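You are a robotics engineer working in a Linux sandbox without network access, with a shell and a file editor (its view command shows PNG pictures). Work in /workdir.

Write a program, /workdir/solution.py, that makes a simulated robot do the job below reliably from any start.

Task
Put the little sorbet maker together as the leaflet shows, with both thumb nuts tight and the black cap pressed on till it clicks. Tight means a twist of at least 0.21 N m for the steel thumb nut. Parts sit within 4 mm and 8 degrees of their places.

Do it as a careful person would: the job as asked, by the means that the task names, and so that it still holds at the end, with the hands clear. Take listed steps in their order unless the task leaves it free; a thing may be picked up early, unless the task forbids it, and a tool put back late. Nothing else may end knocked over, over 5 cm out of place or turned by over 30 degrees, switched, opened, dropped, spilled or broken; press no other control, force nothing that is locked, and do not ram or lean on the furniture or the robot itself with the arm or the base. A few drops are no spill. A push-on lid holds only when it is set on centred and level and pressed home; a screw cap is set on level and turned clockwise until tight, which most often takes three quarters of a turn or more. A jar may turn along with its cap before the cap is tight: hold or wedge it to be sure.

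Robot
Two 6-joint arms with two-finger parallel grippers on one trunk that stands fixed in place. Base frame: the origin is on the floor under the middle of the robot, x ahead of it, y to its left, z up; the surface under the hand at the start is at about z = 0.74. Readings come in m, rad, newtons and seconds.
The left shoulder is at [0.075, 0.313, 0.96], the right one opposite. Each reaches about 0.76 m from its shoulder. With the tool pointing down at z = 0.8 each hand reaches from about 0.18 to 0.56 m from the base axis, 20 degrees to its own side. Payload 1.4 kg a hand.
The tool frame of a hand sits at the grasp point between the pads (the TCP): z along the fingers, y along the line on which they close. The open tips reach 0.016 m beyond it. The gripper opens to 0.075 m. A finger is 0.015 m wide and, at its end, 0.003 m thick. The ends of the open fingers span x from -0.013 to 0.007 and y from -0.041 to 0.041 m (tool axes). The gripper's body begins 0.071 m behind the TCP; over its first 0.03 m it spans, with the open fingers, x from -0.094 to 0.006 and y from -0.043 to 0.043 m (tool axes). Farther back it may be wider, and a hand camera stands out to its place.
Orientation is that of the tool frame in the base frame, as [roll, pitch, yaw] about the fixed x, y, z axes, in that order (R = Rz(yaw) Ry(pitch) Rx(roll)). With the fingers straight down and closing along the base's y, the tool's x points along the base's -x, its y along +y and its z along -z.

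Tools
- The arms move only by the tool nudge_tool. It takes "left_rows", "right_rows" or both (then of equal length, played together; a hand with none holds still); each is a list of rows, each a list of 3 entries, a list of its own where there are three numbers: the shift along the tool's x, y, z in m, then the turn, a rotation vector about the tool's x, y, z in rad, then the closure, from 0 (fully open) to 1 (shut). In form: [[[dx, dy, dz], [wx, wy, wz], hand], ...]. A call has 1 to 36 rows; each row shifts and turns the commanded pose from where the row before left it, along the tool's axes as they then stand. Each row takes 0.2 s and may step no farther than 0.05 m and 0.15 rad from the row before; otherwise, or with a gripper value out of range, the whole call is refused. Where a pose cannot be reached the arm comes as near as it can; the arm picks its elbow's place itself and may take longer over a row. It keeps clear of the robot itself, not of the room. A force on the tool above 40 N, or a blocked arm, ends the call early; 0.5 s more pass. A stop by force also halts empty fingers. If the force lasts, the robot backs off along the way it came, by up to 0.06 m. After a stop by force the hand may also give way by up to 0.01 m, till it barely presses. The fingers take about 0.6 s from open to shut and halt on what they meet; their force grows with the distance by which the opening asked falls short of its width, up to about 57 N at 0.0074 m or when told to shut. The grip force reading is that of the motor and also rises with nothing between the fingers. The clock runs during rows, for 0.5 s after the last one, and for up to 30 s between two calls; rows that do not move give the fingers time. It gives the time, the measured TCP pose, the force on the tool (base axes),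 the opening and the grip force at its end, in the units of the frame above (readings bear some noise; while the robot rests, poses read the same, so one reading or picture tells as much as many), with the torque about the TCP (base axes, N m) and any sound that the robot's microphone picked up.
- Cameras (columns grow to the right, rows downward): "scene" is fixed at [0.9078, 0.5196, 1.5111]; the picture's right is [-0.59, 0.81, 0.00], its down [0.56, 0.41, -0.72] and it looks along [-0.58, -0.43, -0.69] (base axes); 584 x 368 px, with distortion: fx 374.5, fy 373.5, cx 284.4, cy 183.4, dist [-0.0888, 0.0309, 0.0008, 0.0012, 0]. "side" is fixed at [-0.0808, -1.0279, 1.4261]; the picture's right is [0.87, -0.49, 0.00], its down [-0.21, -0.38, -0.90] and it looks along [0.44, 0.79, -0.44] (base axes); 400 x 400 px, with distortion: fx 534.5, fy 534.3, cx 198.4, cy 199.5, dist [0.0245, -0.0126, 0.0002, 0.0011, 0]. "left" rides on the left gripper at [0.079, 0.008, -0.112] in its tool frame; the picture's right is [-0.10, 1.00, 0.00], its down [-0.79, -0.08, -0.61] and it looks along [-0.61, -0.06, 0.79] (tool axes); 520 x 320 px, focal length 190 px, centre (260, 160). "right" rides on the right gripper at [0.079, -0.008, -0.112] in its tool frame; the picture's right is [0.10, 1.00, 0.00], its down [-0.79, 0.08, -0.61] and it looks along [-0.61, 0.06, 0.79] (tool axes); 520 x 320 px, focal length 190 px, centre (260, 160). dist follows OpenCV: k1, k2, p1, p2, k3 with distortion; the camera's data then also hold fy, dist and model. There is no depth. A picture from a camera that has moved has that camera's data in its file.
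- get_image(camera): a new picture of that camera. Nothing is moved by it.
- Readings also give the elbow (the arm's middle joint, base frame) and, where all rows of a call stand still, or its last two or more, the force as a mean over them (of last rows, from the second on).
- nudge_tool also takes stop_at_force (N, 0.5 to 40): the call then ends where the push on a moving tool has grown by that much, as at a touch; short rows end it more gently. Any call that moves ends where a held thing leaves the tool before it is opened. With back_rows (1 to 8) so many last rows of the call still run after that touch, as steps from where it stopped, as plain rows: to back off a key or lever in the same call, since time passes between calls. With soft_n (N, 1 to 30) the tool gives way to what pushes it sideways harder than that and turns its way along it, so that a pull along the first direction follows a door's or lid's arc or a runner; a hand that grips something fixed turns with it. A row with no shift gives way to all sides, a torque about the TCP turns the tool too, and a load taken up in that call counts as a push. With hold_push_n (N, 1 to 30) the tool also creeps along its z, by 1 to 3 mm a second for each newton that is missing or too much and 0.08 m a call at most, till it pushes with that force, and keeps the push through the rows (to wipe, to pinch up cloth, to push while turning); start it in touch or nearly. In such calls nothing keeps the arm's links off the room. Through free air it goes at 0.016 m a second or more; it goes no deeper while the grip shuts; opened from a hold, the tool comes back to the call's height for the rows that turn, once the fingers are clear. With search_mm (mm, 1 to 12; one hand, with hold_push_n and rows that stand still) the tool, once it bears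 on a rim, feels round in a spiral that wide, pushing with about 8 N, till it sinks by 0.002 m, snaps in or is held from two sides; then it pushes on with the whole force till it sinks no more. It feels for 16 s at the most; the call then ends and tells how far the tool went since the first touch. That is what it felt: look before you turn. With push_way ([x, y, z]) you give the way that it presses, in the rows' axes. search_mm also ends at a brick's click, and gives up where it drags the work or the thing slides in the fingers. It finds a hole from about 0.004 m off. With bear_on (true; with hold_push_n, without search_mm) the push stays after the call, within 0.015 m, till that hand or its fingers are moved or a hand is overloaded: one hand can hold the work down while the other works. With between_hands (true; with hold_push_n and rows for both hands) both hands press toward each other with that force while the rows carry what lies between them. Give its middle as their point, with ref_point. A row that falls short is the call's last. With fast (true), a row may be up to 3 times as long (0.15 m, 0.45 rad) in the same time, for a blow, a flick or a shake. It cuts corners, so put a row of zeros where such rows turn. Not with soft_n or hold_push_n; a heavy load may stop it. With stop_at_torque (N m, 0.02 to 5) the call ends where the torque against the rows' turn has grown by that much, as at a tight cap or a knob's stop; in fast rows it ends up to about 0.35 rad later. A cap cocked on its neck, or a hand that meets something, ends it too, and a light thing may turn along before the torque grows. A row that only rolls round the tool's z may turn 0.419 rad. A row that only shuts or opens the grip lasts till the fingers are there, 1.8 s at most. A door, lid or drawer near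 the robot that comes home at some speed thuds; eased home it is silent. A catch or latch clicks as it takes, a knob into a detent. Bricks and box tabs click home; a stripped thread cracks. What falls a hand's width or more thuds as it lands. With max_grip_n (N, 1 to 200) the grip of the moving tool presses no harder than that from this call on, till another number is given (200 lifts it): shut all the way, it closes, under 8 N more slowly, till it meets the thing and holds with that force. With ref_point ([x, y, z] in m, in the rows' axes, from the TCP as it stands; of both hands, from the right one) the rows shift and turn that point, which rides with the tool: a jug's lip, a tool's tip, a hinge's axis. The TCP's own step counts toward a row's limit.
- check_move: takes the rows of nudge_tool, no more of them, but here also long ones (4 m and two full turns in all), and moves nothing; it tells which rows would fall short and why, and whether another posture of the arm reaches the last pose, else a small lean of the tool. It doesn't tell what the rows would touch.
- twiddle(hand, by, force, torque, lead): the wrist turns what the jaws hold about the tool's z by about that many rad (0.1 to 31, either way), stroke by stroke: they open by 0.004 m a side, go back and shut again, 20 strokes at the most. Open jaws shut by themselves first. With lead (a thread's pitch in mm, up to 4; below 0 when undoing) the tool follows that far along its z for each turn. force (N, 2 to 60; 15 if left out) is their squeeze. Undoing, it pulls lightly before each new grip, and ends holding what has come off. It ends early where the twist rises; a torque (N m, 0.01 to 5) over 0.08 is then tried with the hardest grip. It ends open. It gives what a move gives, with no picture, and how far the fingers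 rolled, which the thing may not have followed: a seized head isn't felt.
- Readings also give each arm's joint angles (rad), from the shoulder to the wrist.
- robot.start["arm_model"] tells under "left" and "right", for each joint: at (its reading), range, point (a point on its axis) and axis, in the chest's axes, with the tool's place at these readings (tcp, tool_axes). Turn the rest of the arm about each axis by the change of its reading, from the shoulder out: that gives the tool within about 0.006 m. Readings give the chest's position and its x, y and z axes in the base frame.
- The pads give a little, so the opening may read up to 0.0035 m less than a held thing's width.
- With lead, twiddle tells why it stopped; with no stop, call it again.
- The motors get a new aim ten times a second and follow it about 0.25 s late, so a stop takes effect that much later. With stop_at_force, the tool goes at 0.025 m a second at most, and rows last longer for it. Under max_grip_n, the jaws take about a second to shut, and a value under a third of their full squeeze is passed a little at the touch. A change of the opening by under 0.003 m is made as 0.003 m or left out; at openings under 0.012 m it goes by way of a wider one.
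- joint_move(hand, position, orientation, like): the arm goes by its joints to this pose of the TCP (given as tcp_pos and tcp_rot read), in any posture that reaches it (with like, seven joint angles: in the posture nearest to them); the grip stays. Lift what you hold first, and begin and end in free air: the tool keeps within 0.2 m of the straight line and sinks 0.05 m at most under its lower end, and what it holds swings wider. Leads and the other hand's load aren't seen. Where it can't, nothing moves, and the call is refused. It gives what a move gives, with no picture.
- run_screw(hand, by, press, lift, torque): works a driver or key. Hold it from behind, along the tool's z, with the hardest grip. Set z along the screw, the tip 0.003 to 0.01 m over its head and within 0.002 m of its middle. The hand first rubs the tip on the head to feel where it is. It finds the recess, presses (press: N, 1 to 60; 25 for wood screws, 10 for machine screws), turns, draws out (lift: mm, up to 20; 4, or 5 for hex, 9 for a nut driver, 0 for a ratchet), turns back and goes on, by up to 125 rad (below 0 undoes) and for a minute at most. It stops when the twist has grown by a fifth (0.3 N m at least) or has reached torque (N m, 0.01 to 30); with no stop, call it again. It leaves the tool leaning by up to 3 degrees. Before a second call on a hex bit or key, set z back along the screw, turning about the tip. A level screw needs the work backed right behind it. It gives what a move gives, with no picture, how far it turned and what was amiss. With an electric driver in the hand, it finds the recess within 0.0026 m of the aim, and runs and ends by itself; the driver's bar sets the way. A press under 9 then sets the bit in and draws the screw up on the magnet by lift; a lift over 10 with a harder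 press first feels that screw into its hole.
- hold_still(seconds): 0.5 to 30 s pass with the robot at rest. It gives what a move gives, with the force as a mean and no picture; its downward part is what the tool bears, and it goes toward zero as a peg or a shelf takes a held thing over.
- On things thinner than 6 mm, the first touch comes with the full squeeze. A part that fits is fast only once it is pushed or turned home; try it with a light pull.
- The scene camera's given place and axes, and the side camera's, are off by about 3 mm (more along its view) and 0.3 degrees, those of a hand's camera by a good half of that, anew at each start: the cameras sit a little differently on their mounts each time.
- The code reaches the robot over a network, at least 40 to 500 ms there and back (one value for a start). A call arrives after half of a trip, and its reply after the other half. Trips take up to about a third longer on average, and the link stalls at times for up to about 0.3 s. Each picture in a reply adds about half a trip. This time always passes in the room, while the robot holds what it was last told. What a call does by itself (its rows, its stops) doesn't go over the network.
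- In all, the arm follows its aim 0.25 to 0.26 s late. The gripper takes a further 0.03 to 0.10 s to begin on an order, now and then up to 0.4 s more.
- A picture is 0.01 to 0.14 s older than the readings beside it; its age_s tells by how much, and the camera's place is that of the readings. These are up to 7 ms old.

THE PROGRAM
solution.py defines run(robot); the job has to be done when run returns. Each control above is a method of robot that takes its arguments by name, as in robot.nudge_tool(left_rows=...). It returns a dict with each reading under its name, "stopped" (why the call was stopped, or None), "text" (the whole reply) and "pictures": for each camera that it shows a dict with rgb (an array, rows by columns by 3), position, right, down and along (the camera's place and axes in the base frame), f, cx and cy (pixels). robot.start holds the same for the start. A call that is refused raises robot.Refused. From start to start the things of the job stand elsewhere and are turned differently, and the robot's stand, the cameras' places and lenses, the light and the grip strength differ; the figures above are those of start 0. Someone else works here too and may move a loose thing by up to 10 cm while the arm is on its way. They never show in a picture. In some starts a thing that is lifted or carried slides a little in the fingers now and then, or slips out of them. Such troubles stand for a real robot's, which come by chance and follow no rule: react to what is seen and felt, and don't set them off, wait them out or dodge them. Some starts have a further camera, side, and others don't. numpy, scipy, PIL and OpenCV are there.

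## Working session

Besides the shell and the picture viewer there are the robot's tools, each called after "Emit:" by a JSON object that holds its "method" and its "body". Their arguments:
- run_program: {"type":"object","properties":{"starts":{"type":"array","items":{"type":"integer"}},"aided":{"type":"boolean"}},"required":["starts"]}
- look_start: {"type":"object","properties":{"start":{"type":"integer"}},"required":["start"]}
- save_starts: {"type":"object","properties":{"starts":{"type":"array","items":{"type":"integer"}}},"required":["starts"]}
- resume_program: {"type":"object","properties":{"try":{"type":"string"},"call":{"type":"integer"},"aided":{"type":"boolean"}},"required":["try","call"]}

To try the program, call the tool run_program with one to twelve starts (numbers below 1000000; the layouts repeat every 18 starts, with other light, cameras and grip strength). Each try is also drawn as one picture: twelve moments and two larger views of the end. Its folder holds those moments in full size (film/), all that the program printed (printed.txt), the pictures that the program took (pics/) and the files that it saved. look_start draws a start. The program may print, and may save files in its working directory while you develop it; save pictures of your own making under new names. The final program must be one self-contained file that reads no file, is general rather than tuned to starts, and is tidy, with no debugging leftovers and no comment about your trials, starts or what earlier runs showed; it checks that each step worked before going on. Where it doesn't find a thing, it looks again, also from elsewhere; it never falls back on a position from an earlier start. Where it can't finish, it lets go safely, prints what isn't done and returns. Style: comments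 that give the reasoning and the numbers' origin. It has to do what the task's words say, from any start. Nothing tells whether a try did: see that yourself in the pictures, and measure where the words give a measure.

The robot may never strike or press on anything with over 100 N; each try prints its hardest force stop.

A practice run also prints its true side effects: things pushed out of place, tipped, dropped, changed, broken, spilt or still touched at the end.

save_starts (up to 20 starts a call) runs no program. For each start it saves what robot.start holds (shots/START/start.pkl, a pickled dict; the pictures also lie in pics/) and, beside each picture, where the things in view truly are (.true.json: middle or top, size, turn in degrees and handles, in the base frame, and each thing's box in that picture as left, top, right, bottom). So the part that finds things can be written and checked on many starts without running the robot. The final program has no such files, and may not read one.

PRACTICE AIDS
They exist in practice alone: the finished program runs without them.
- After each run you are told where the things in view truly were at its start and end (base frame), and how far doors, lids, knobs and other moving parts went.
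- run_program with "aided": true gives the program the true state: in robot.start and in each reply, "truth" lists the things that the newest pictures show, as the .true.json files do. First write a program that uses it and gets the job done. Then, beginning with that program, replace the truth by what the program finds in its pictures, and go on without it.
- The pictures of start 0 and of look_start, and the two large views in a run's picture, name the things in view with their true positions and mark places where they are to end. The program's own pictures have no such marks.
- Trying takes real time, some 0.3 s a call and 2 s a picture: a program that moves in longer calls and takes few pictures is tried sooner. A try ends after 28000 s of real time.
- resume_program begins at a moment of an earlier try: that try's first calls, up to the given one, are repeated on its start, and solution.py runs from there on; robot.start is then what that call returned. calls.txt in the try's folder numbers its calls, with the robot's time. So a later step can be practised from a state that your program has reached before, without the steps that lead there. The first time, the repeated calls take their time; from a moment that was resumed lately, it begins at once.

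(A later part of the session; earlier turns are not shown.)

View /workdir/tmp/a.png

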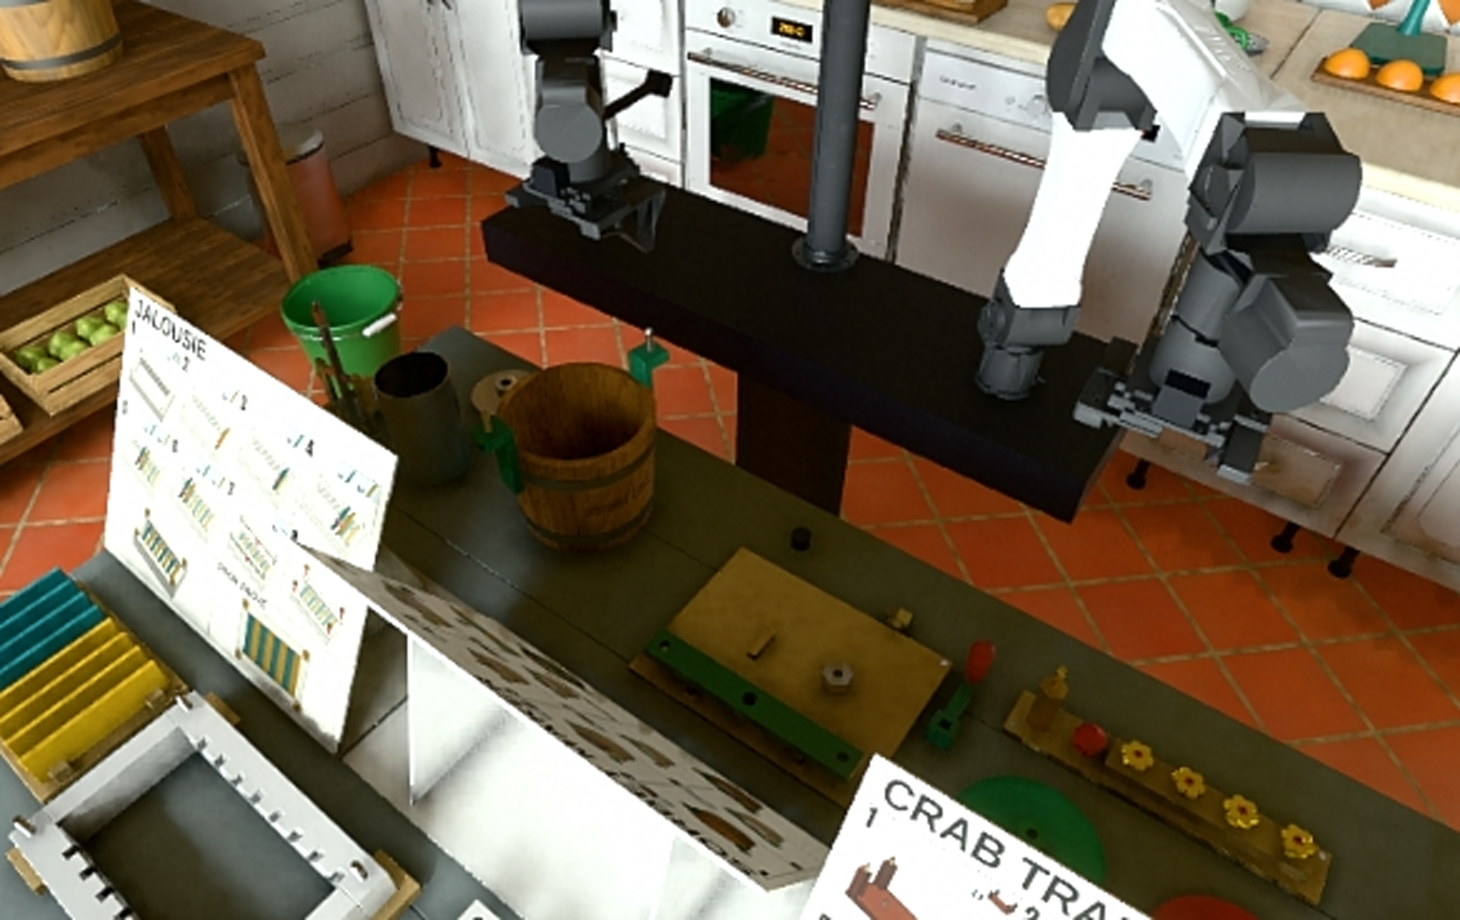

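View /workdir/tmp/b.png

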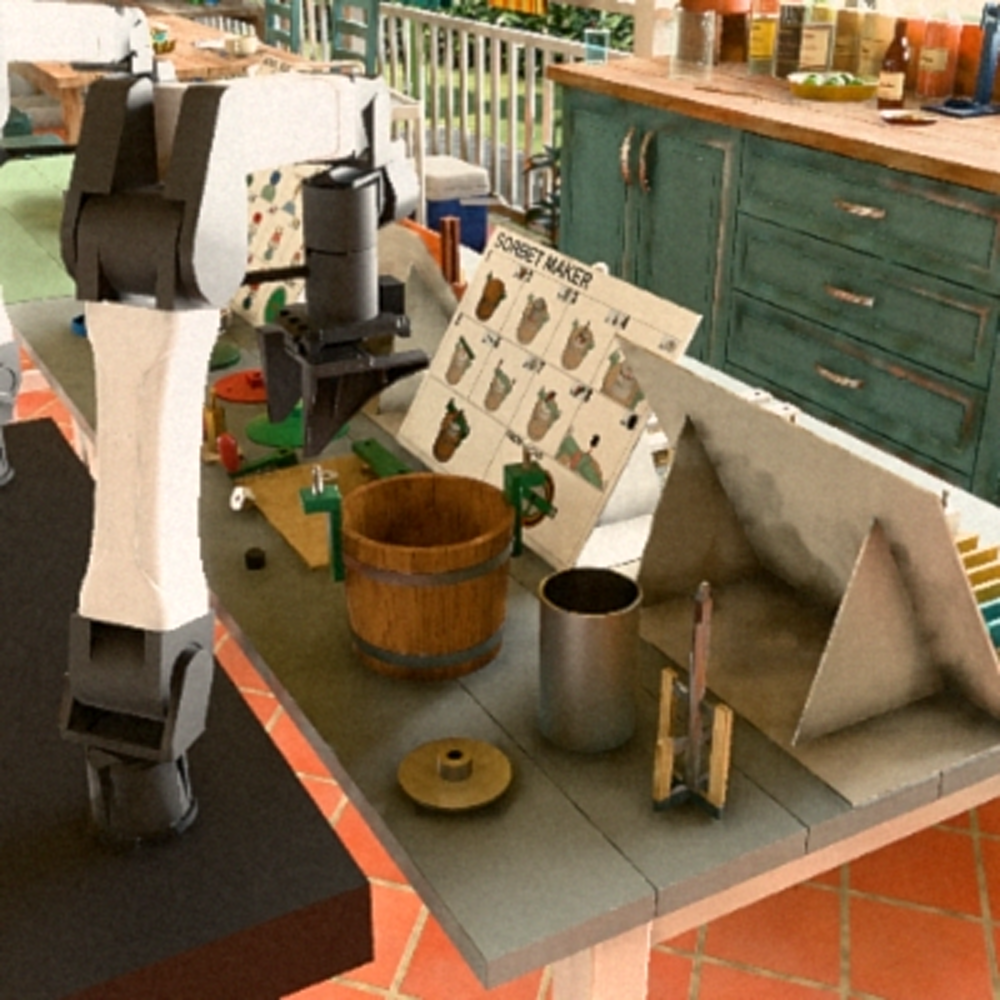

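View /workdir/tmp/c.png

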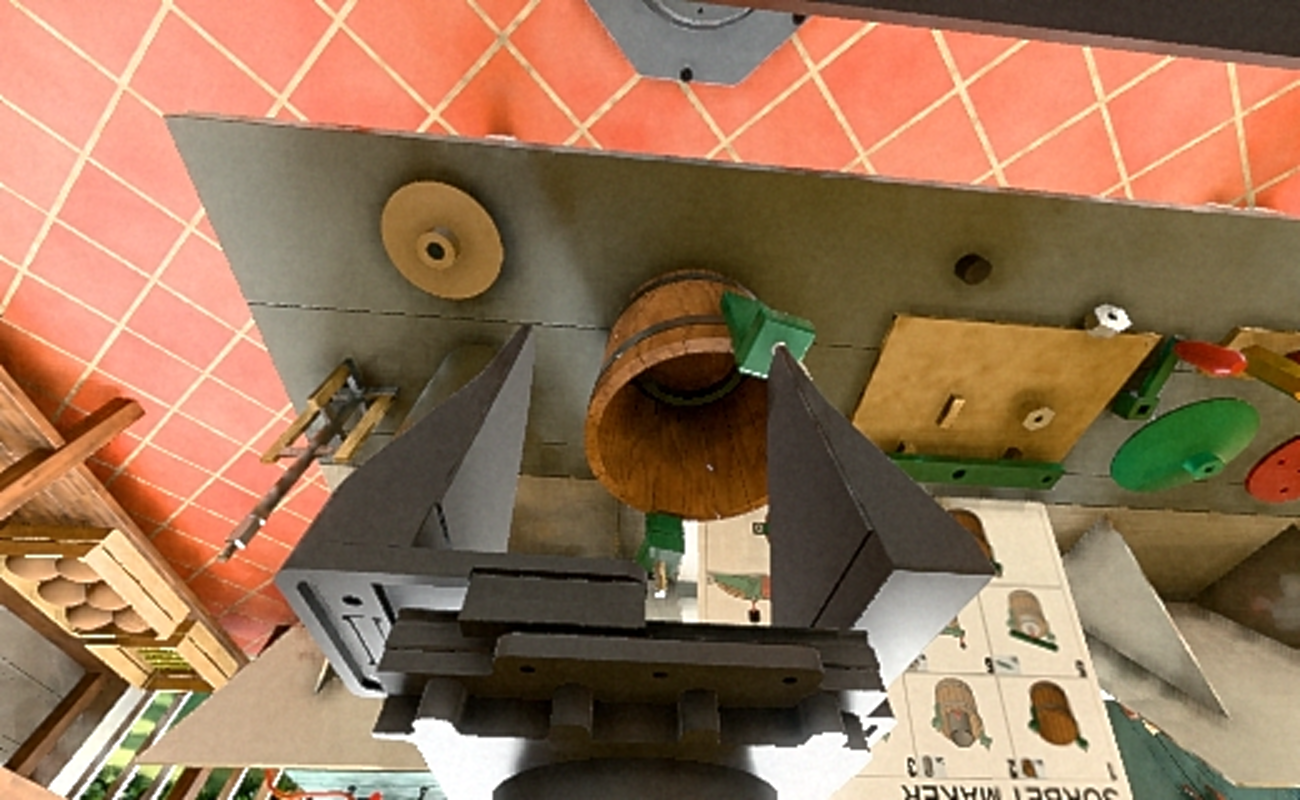

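```bash
cd /workdir; python3 - <<'E'
import cv2,numpy as np
for k in range(3):
    ims=[cv2.resize(cv2.imread(f'shots/{s}/pics/000_scene.png'),None,fx=1.5,fy=1.5,interpolation=cv2.INTER_CUBIC) for s in range(k*6,k*6+6)]
    for i,im in enumerate(ims): cv2.putText(im,str(k*6+i),(5,25),0,1,(255,0,255),2)
    cv2.imwrite(f'tmp/m{k}.png',np.vstack([np.hstack(ims[i*2:i*2+2]) for i in range(3)]))
E
```

```text
(no output)
```

View /workdir/tmp/m0.png

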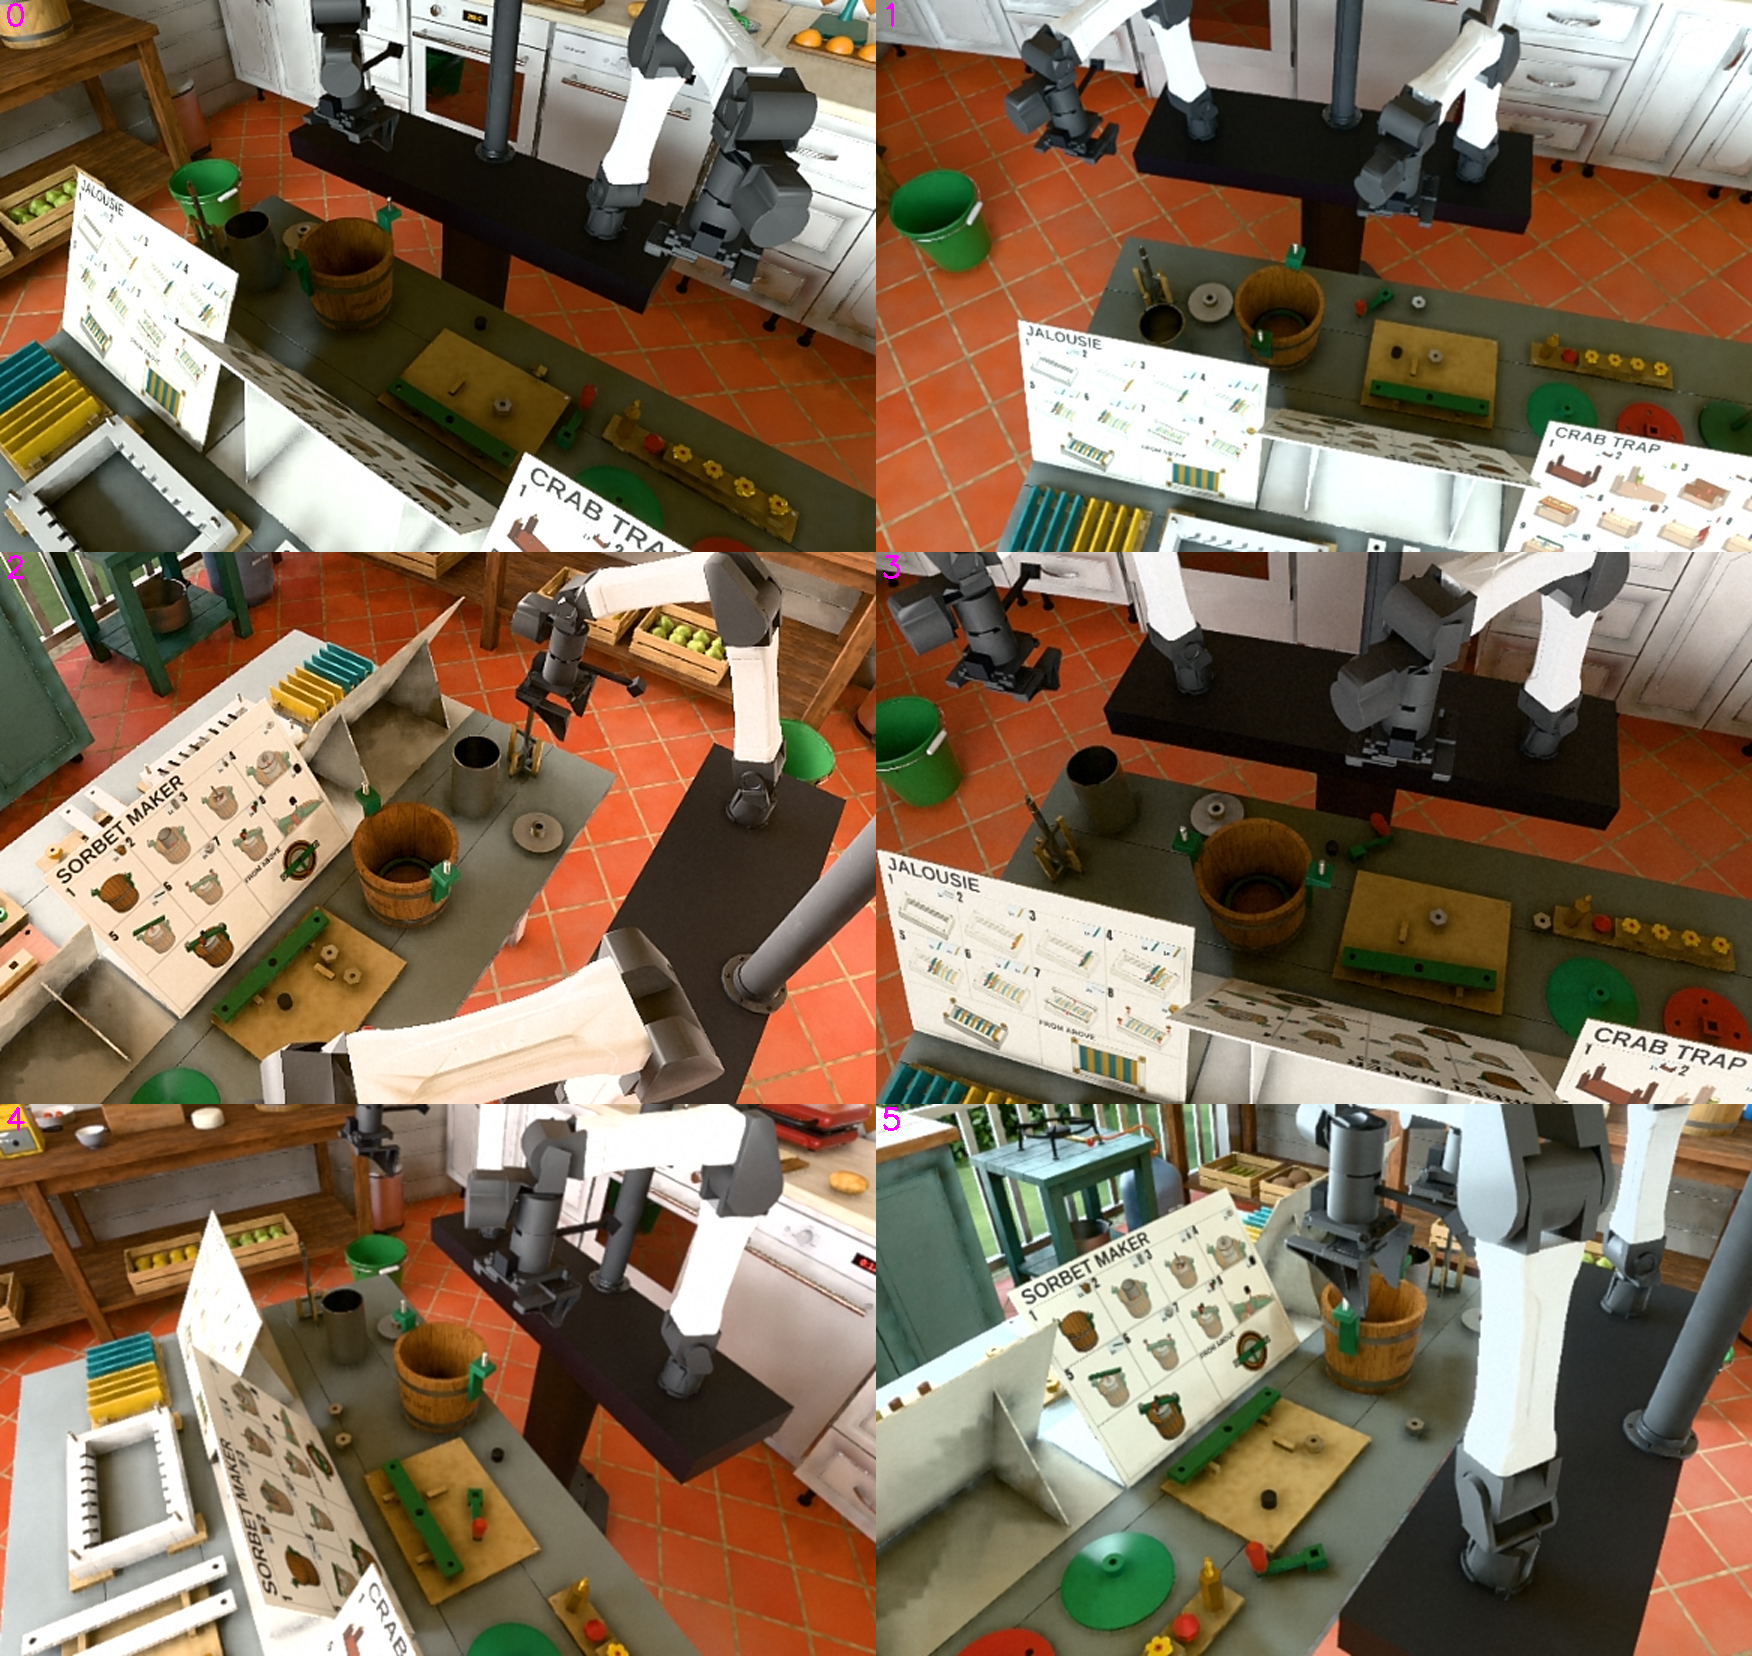

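View /workdir/tmp/m1.png

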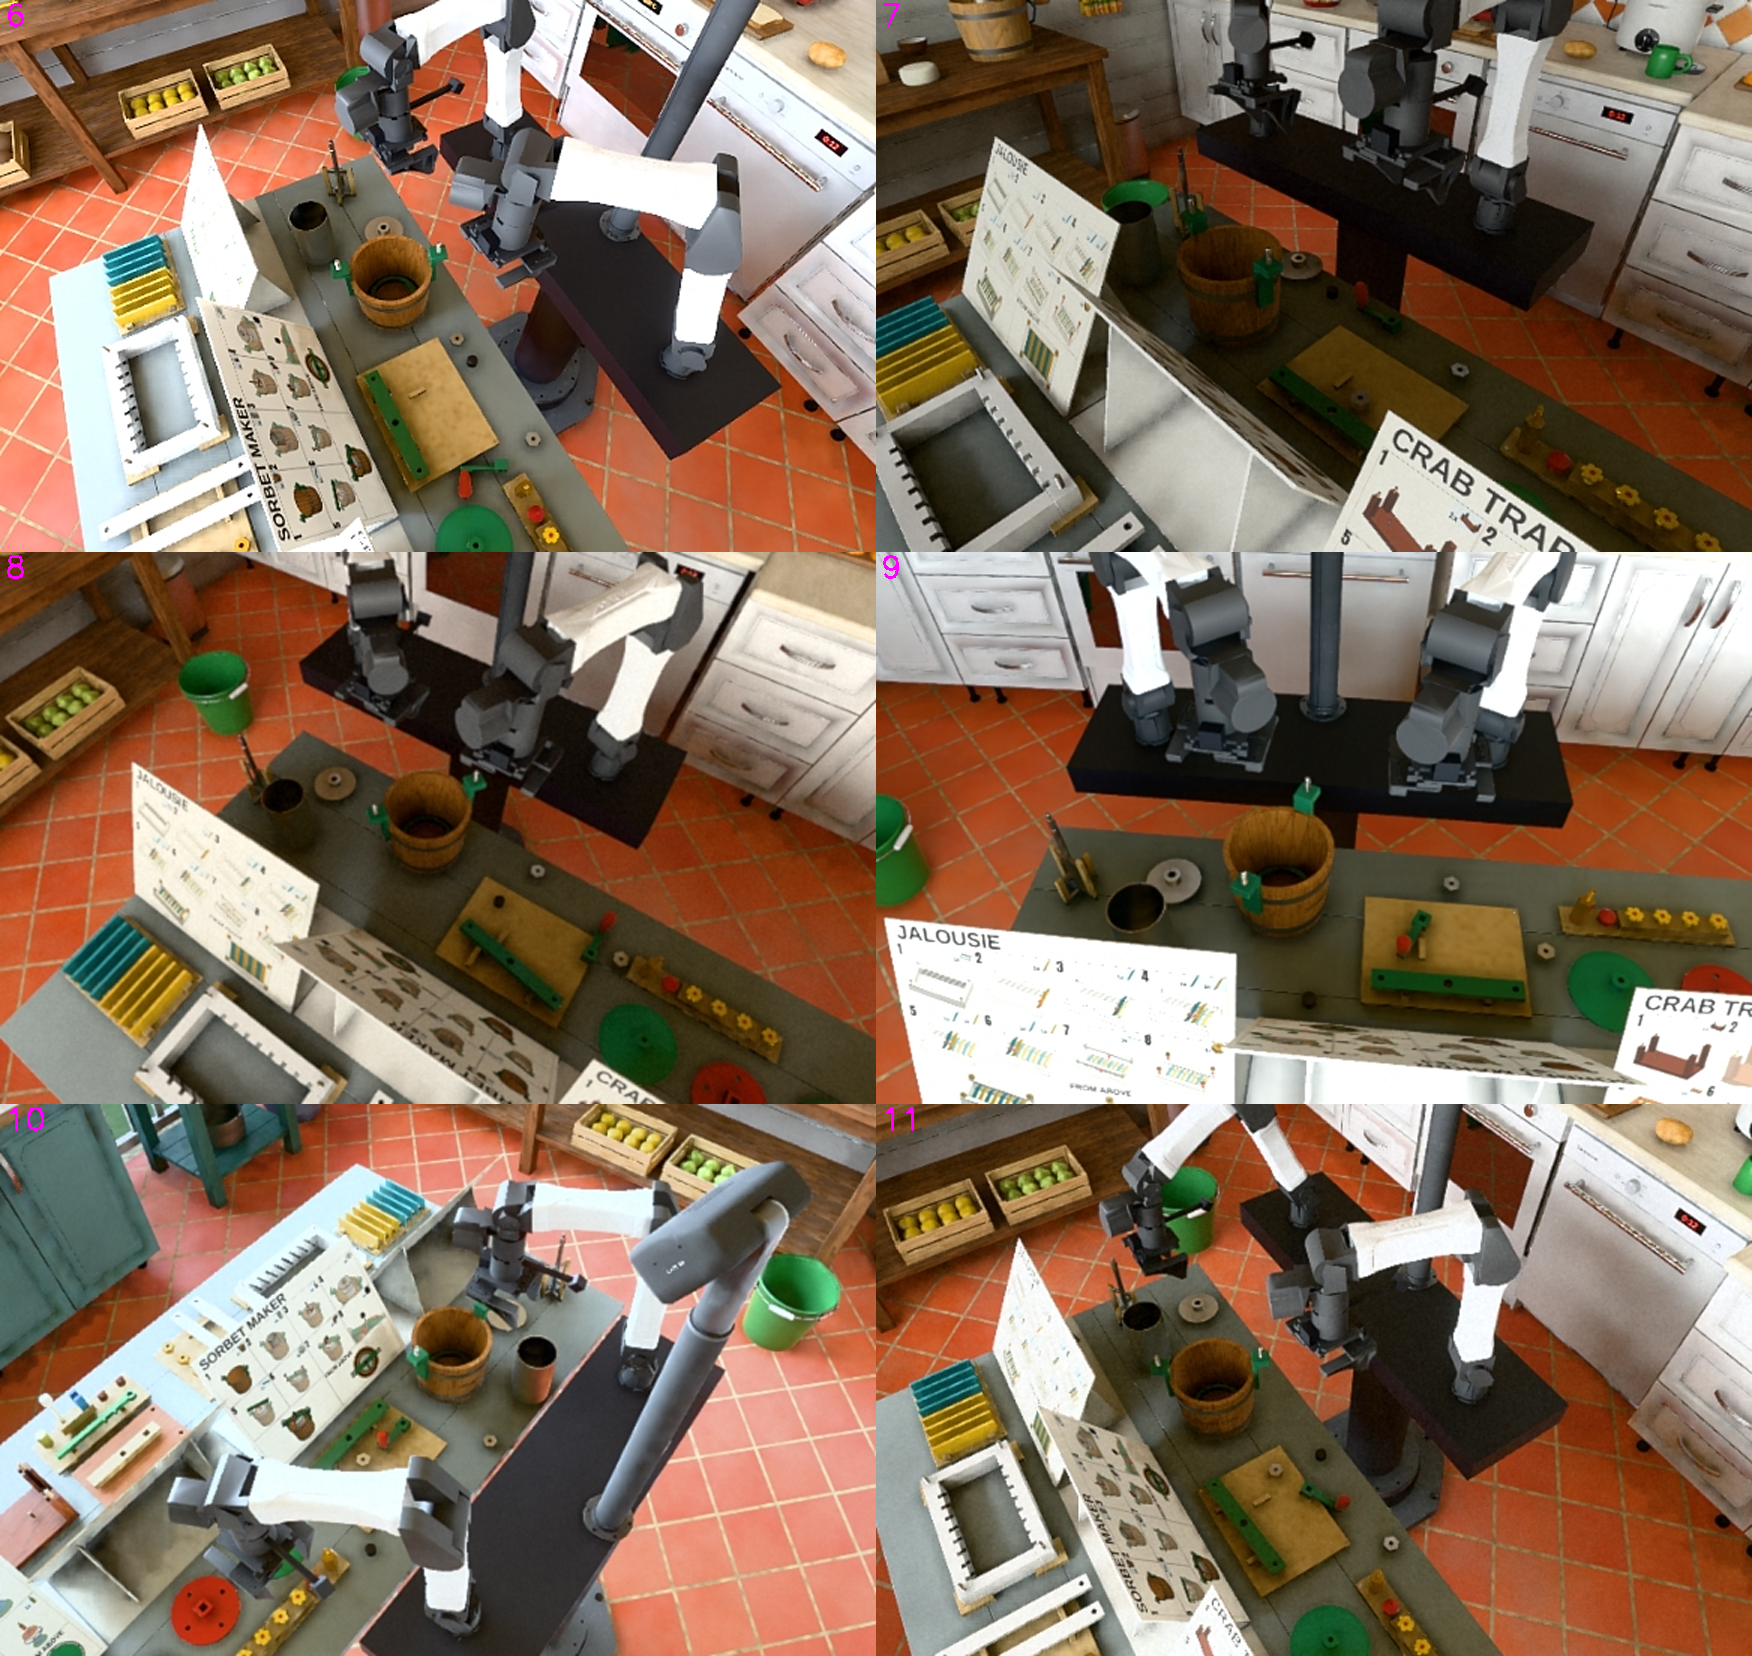

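View /workdir/tmp/m2.png

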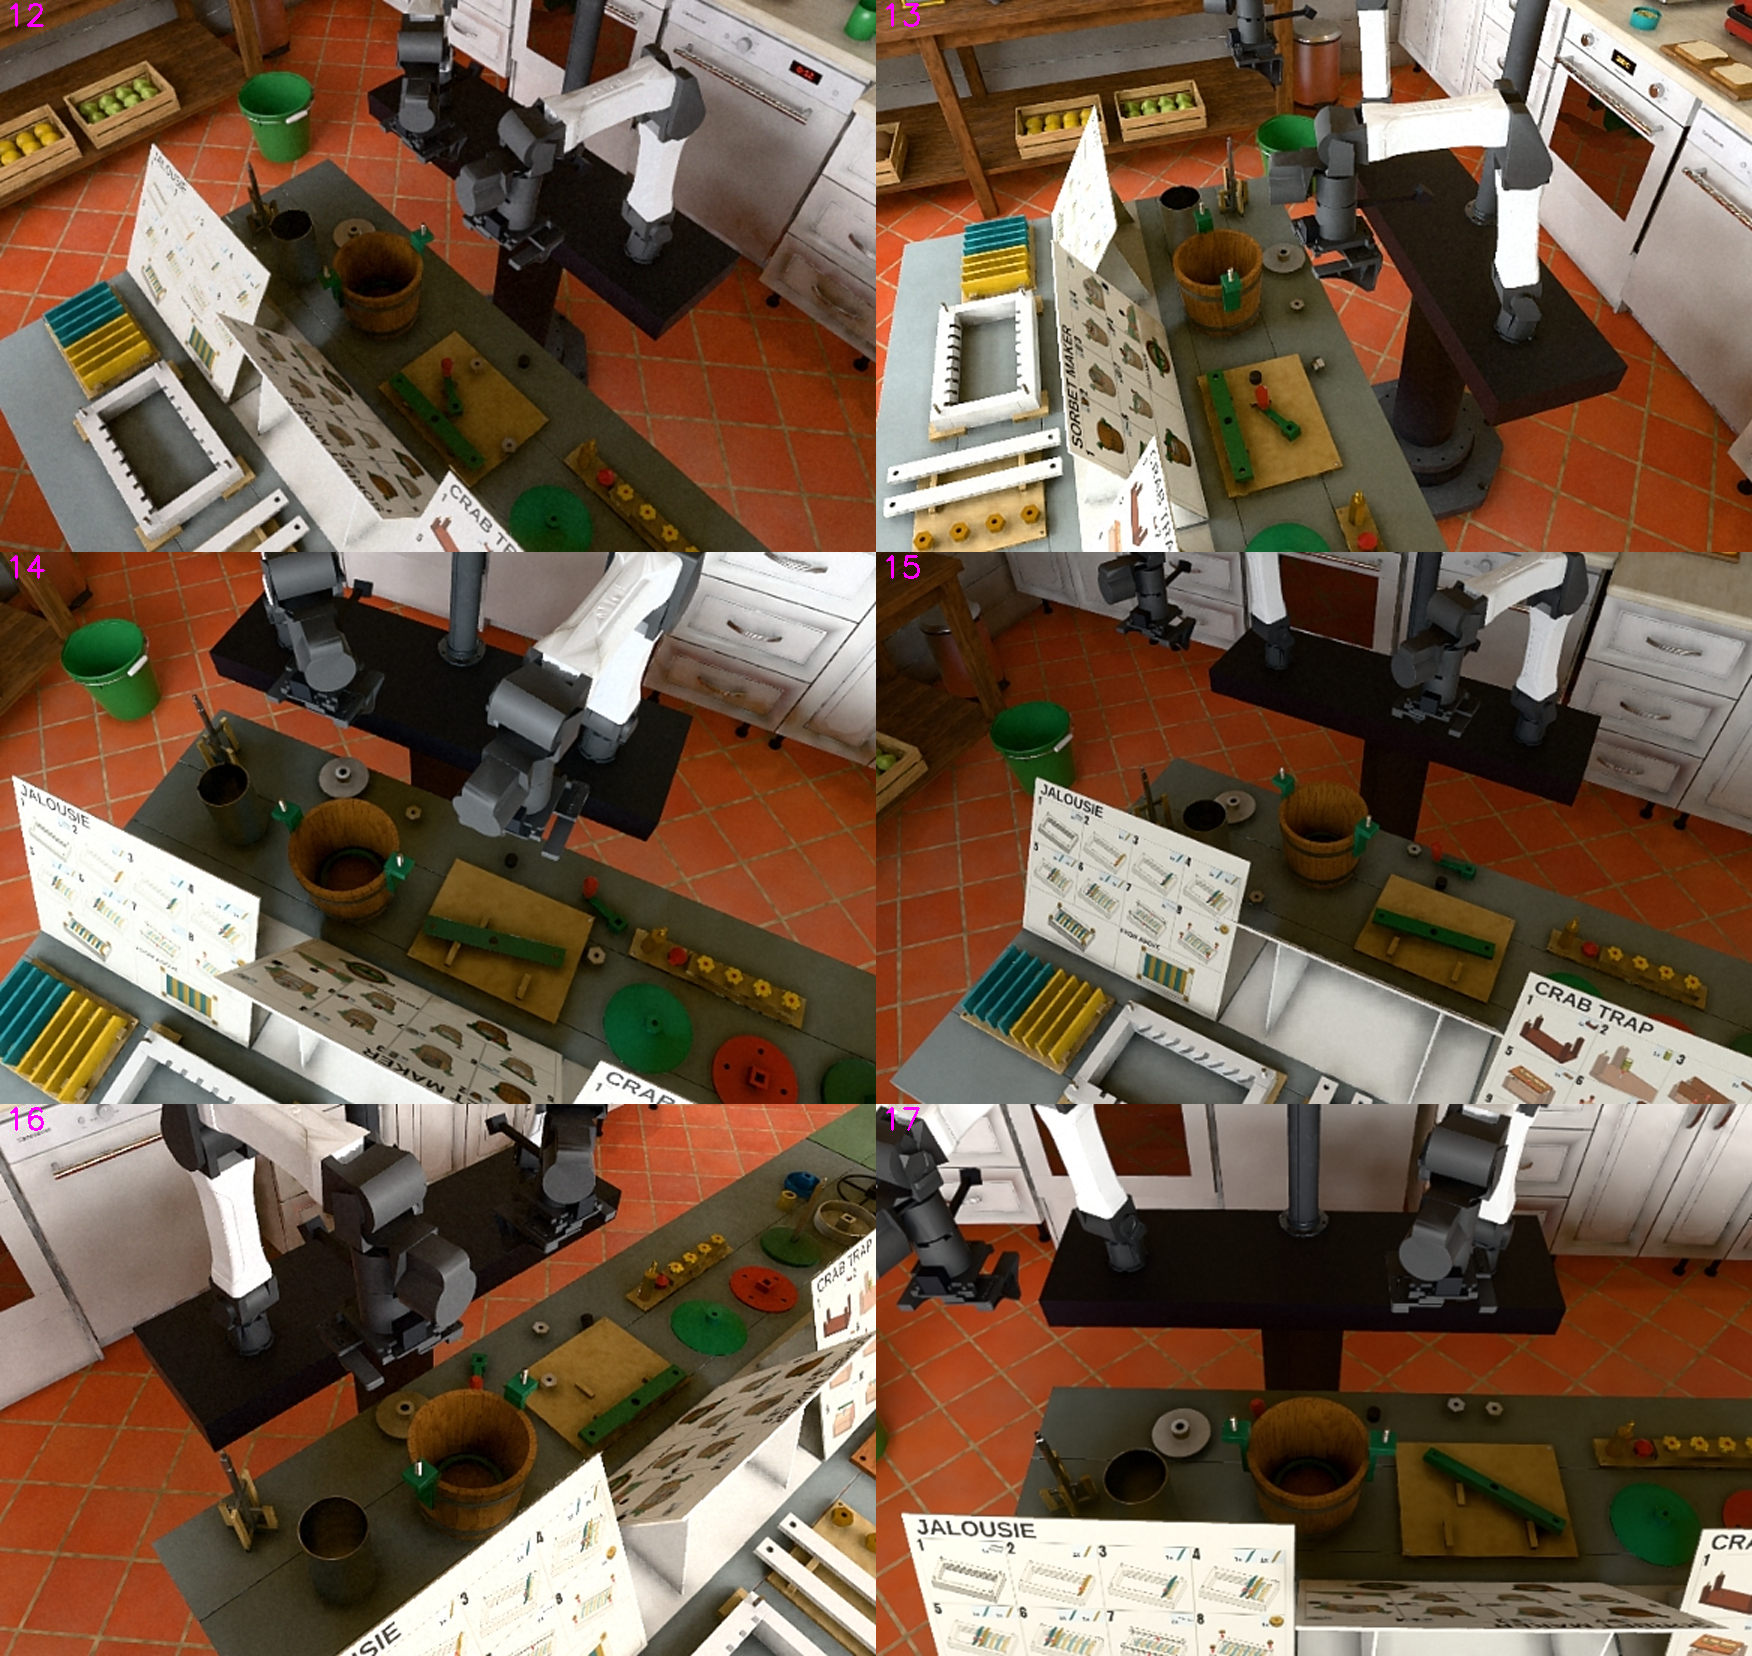

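```bash
cd /workdir; cat > base.py <<'E'
import numpy as np, cv2, pickle, time
from scipy.spatial.transform import Rotation as Rot
np.set_printoptions(precision=4, suppress=True, linewidth=160)
DOWN=np.diag([-1.,1,-1])
def Rz(a): return Rot.from_euler('z',a).as_matrix()
def Ry(a): return Rot.from_euler('y',a).as_matrix()
def Rx(a): return Rot.from_euler('x',a).as_matrix()
def pose(r,h): return np.array(r[h+'_tcp_pos']), Rot.from_euler('xyz',r[h+'_tcp_rot']).as_matrix()
def rows_to(p0,R0,p1,R1,g,step=0.03,astep=0.12):
    w=Rot.from_matrix(R0.T@R1).as_rotvec()
    n=max(1,int(np.ceil(max(np.linalg.norm(p1-p0)/step,np.linalg.norm(w)/astep))))
    rows=[];R=R0
    for i in range(n):
        rows.append([list(map(float,R.T@(p1-p0)/n)),list(map(float,w/n)),float(g)])
        R=R@Rot.from_rotvec(w/n).as_matrix()
    return rows
class B:
    def __init__(s,robot):
        s.r=robot; s.last=robot.start; s.cmd={h:pose(robot.start,h) for h in('left','right')}; s.g={'left':0,'right':0}; s.log=[]
    def go(s,h,p,R,g=None,**k):
        if g is not None: s.g[h]=g
        p=np.array(p,float)
        rows=rows_to(*s.cmd[h],p,R,s.g[h],k.pop('step',0.03))
        for i in range(0,len(rows),36):
            s.last=s.r.nudge_tool(**{h+'_rows':rows[i:i+36]},**k)
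        s.cmd[h]=(p,R)
        pm,Rm=pose(s.last,h)
        print(h,'go',p,'err',(pm-p)*1000,np.degrees(Rot.from_matrix(Rm@R.T).as_rotvec()),'F',s.last[h+'_ft_force'],s.last['stopped'],list(s.last.get('pictures',{})),s.last['t'])
        return s.last
    def pic(s,c):
        r=s.r.get_image(camera=c); s.log.append(dict(r)); return r
    def save(s): pickle.dump(s.log,open('log.pkl','wb'))
E
cat base.py > solution.py; cat >> solution.py <<'E'
def run(robot):
    b=B(robot)
    print(robot.start.get('truth'))
    r=b.go('left',[0.35,0.3,1.03],DOWN)
    print(r['text']); print(r.keys())
    r=b.pic('left'); print(r['text']); print(r.keys())
    R=Ry(-0.75)@DOWN
    for p in ([0.56,0.33,1.03],[0.58,0.22,1.05],[0.58,0.11,1.05],[0.55,0.11,0.97],[0.55,0.22,0.97],[0.55,0.33,0.97]):
        b.go('left',p,R); b.pic('left')
    b.save()
E
```

```text
(no output)
```

Emit:
{"method": "run_program", "body": {"starts": [0], "aided": true}}

```text
start 0: the program ran to its end; ended at 13 s after 14 calls; force stops 0; side effects: none; picture: runs/002_start0/film.png
truly, at the start (base frame, m): little sorbet pail middle [0.402, -0.028, 0.838], turned 167.0 degrees; little cream can middle [0.459, -0.221, 0.807], turned -76.0 degrees; little dasher middle [0.48, -0.342, 0.838], turned 96.0 degrees; can lid middle [0.323, -0.235, 0.753], turned 81.0 degrees; iron bridge middle [0.518, 0.274, 0.766], turned -90.0 degrees; little crank middle [0.394, 0.426, 0.769], turned -178.0 degrees; steel thumb nut middle [0.444, 0.323, 0.757], turned 94.0 degrees; steel thumb nut middle [0.345, 0.334, 0.752], turned -86.0 degrees; shaft cap middle [0.309, 0.197, 0.75], turned 62.0 degrees; brass column middle [0.368, 0.495, 0.79], turned -90.0 degrees; roof knob middle [0.368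, 0.54, 0.763], turned -90.0 degrees; feeder flower middle [0.368, 0.58, 0.763], turned -90.0 degrees; feeder flower middle [0.368, 0.625, 0.763], turned -90.0 degrees; feeder flower middle [0.368, 0.67, 0.763], turned -90.0 degrees; feeder flower middle [0.368, 0.715, 0.763], turned -90.0 degrees; feeder roof middle [0.488, 0.533, 0.757], turned -90.0 degrees
truly, at the end (base frame, m): little sorbet pail middle [0.402, -0.028, 0.838], turned 167.0 degrees; little cream can middle [0.459, -0.221, 0.807], turned -76.0 degrees; little dasher middle [0.48, -0.342, 0.838], turned 96.0 degrees; can lid middle [0.323, -0.235, 0.753], turned 81.0 degrees; iron bridge middle [0.518, 0.274, 0.766], turned -90.0 degrees; little crank middle [0.394, 0.426, 0.769], turned -178.0 degrees; steel thumb nut middle [0.444, 0.323, 0.757], turned 94.0 degrees; steel thumb nut middle [0.345, 0.334, 0.752], turned -86.0 degrees; shaft cap middle [0.309, 0.197, 0.75], turned 62.0 degrees; sorbet maker leaflet middle [0.679, 0.217, 0.873], turned -90.0 degrees; feeder roof middle [0.488, 0.533, 0.757], turned -90.0 degrees; brass column middle [0.368, 0.495, 0.79], turned -90.0 degrees; roof knob middle [0.368, 0.54, 0.763], turned -90.0 degrees; feeder flower middle [0.368, 0.58, 0.763], turned -90.0 degrees; crab trap leaflet middle [0.681, 0.643, 0.873], turned 90.0 degrees; feeder flower middle [0.368, 0.625, 0.763], turned -90.0 degrees
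 0.625, 0.763], 'size': [0.028, 0.028, 0.027], 'yaw': -90.0, 'tilt': 0, 'foot_top_z': [0.75, 0.777]}, {'name': 'feeder flower', 'centre': [0.368, 0.67, 0.763], 'size': [0.028, 0.028, 0.027], 'yaw': -90.0, 'tilt': 0, 'foot_top_z': [0.75, 0.777]}, {'name': 'feeder flower', 'centre': [0.368, 0.715, 0.763], 'size': [0.028, 0.028, 0.027], 'yaw': -90.0, 'tilt': 0, 'foot_top_z': [0.75, 0.777]}, {'name': 'feeder roof', 'centre': [0.488, 0.533, 0.757], 'size': [0.136, 0.136, 0.034], 'yaw': -90.0, 'tilt': 0, 'foot_top_z': [0.74, 0.774]}]
left go [0.35 0.3  1.03] err [-1.1  1.8 -3.4] [ 0.2065 -0.802   0.0927] F [-4.2, 0.2, -3.0] None [] 2.2
t: 2.2
left_tcp_pos: [0.3489, 0.3018, 1.0266]
left_tcp_rot: [3.138, 0.014, -3.14]
left_ft_force: [-4.2, 0.2, -3.0]
left_ft_torque: [0.05, -0.09, -0.03]
left_opening: 0.0752
left_grasp_force: 0.1
left_joint angles: [-0.003, 0.237, 0.0, 1.368, 1.52, 1.574, -0.002]
left_elbow: [0.1421, 0.2999, 1.217]
right_tcp_pos: [0.2639, -0.072, 1.0141]
right_tcp_rot: [3.14, 0.003, -3.138]
right_ft_force: [0.1, 0.2, 0.8]
right_ft_torque: [0.03, 0.01, -0.02]
right_opening: 0.0752
right_grasp_force: 0.2
right_joint angles: [0.745, 0.255, 0.0, 1.4, 1.484, 1.573, 0.74]
right_elbow: [0.1239, -0.2409, 1.215]
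left joints allow a turn about the tool's z of: [0.0, 0.0]
chest position: [0.0001, 0.0, 0.9602]
chest axes: [[1.0, 0.0, 0.0], [0.0, 1.0, 0.0], [0.0, 0.0, 1.0]]
dict_keys(['stopped', 'text', 't', 'left_tcp_pos', 'left_tcp_rot', 'left_ft_force', 'left_ft_torque', 'left_opening', 'left_grasp_force', 'left_joint angles', 'left_elbow', 'right_tcp_pos', 'right_tcp_rot', 'right_ft_force', 'right_ft_torque', 'right_opening', 'right_grasp_force', 'right_joint angles', 'right_elbow', "left joints allow a turn about the tool's z of", 'chest position', 'chest axes', 'truth', 'pictures'])
taken
dict_keys(['stopped', 'text', 'taken', 'truth', 'pictures'])
left go [0.56 0.33 1.03] err [-1.8 -1.2  8.1] [ 0.1922 -0.4582  0.2714] F [-3.3, -1.5, -1.1] None [] 4.6
left go [0.58 0.22 1.05] err [-1.6  2.8  3.6] [ 0.0662 -0.4011 -0.0288] F [-8.2, 2.0, -5.0] None [] 6.2
left go [0.58 0.11 1.05] err [0.1 2.4 3.8] [-0.2748 -0.5159 -0.1675] F [0.0, 0.7, -1.4] None [] 7.9
left go [0.55 0.11 0.97] err [ 2.7  2.9 -5.7] [ 0.24    0.9731 -0.2186] F [3.0, -0.4, 0.3] None [] 9.2
left go [0.55 0.22 0.97] err [ 1.4 -2.4 -5.2] [0.065  0.8023 0.3822] F [6.7, -1.7, 1.9] None [] 10.8
left go [0.55 0.33 0.97] err [-0.8 -0.6 -5.4] [-0.155   0.8015  0.3531] F [2.6, -1.4, -0.5] None [] 12.4
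```

```bash
cd /workdir; ls runs/002_start0 runs/002_start0/pics runs/002_start0/film; cat runs/002_start0/calls.txt | cut -c1-200; python3 - <<'E'
import cv2,numpy as np,glob
fs=sorted(glob.glob('runs/002_start0/pics/*left.png'))[-6:]
ims=[cv2.resize(cv2.rotate(cv2.imread(f),cv2.ROTATE_180),None,fx=1.6,fy=1.6,interpolation=cv2.INTER_CUBIC) for f in fs]
cv2.imwrite('tmp/a.png',np.vstack([np.hstack(ims[i*2:i*2+2]) for i in range(3)]))
E
```

```text
runs/002_start0:
calls.txt
film
film.png
log.pkl
pics
printed.txt
solution.py

runs/002_start0/film:
00_0s.png
01_0s.png
02_6s.png
03_6s.png
04_6s.png
05_6s.png
06_12s.png
07_12s.png
08_12s.png
09_12s.png
10_13s.png
11_13s.png

runs/002_start0/pics:
000_left.json
000_left.png
000_right.json
000_right.png
000_scene.json
000_scene.png
000_side.json
000_side.png
002_left.json
002_left.png
004_left.json
004_left.png
007_left.json
007_left.png
009_left.json
009_left.png
011_left.json
011_left.png
013_left.json
013_left.png
016_left.json
016_left.png
1 2.2 s nudge_tool
2 2.3 s get_image
3 4.6 s nudge_tool
4 4.7 s get_image
5 6.2 s nudge_tool
6 6.3 s get_image
7 7.9 s nudge_tool
8 8.0 s get_image
9 9.2 s nudge_tool
10 9.4 s get_image
11 10.8 s nudge_tool
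12 11.0 s get_image
13 12.4 s nudge_tool
14 12.6 s get_image
```

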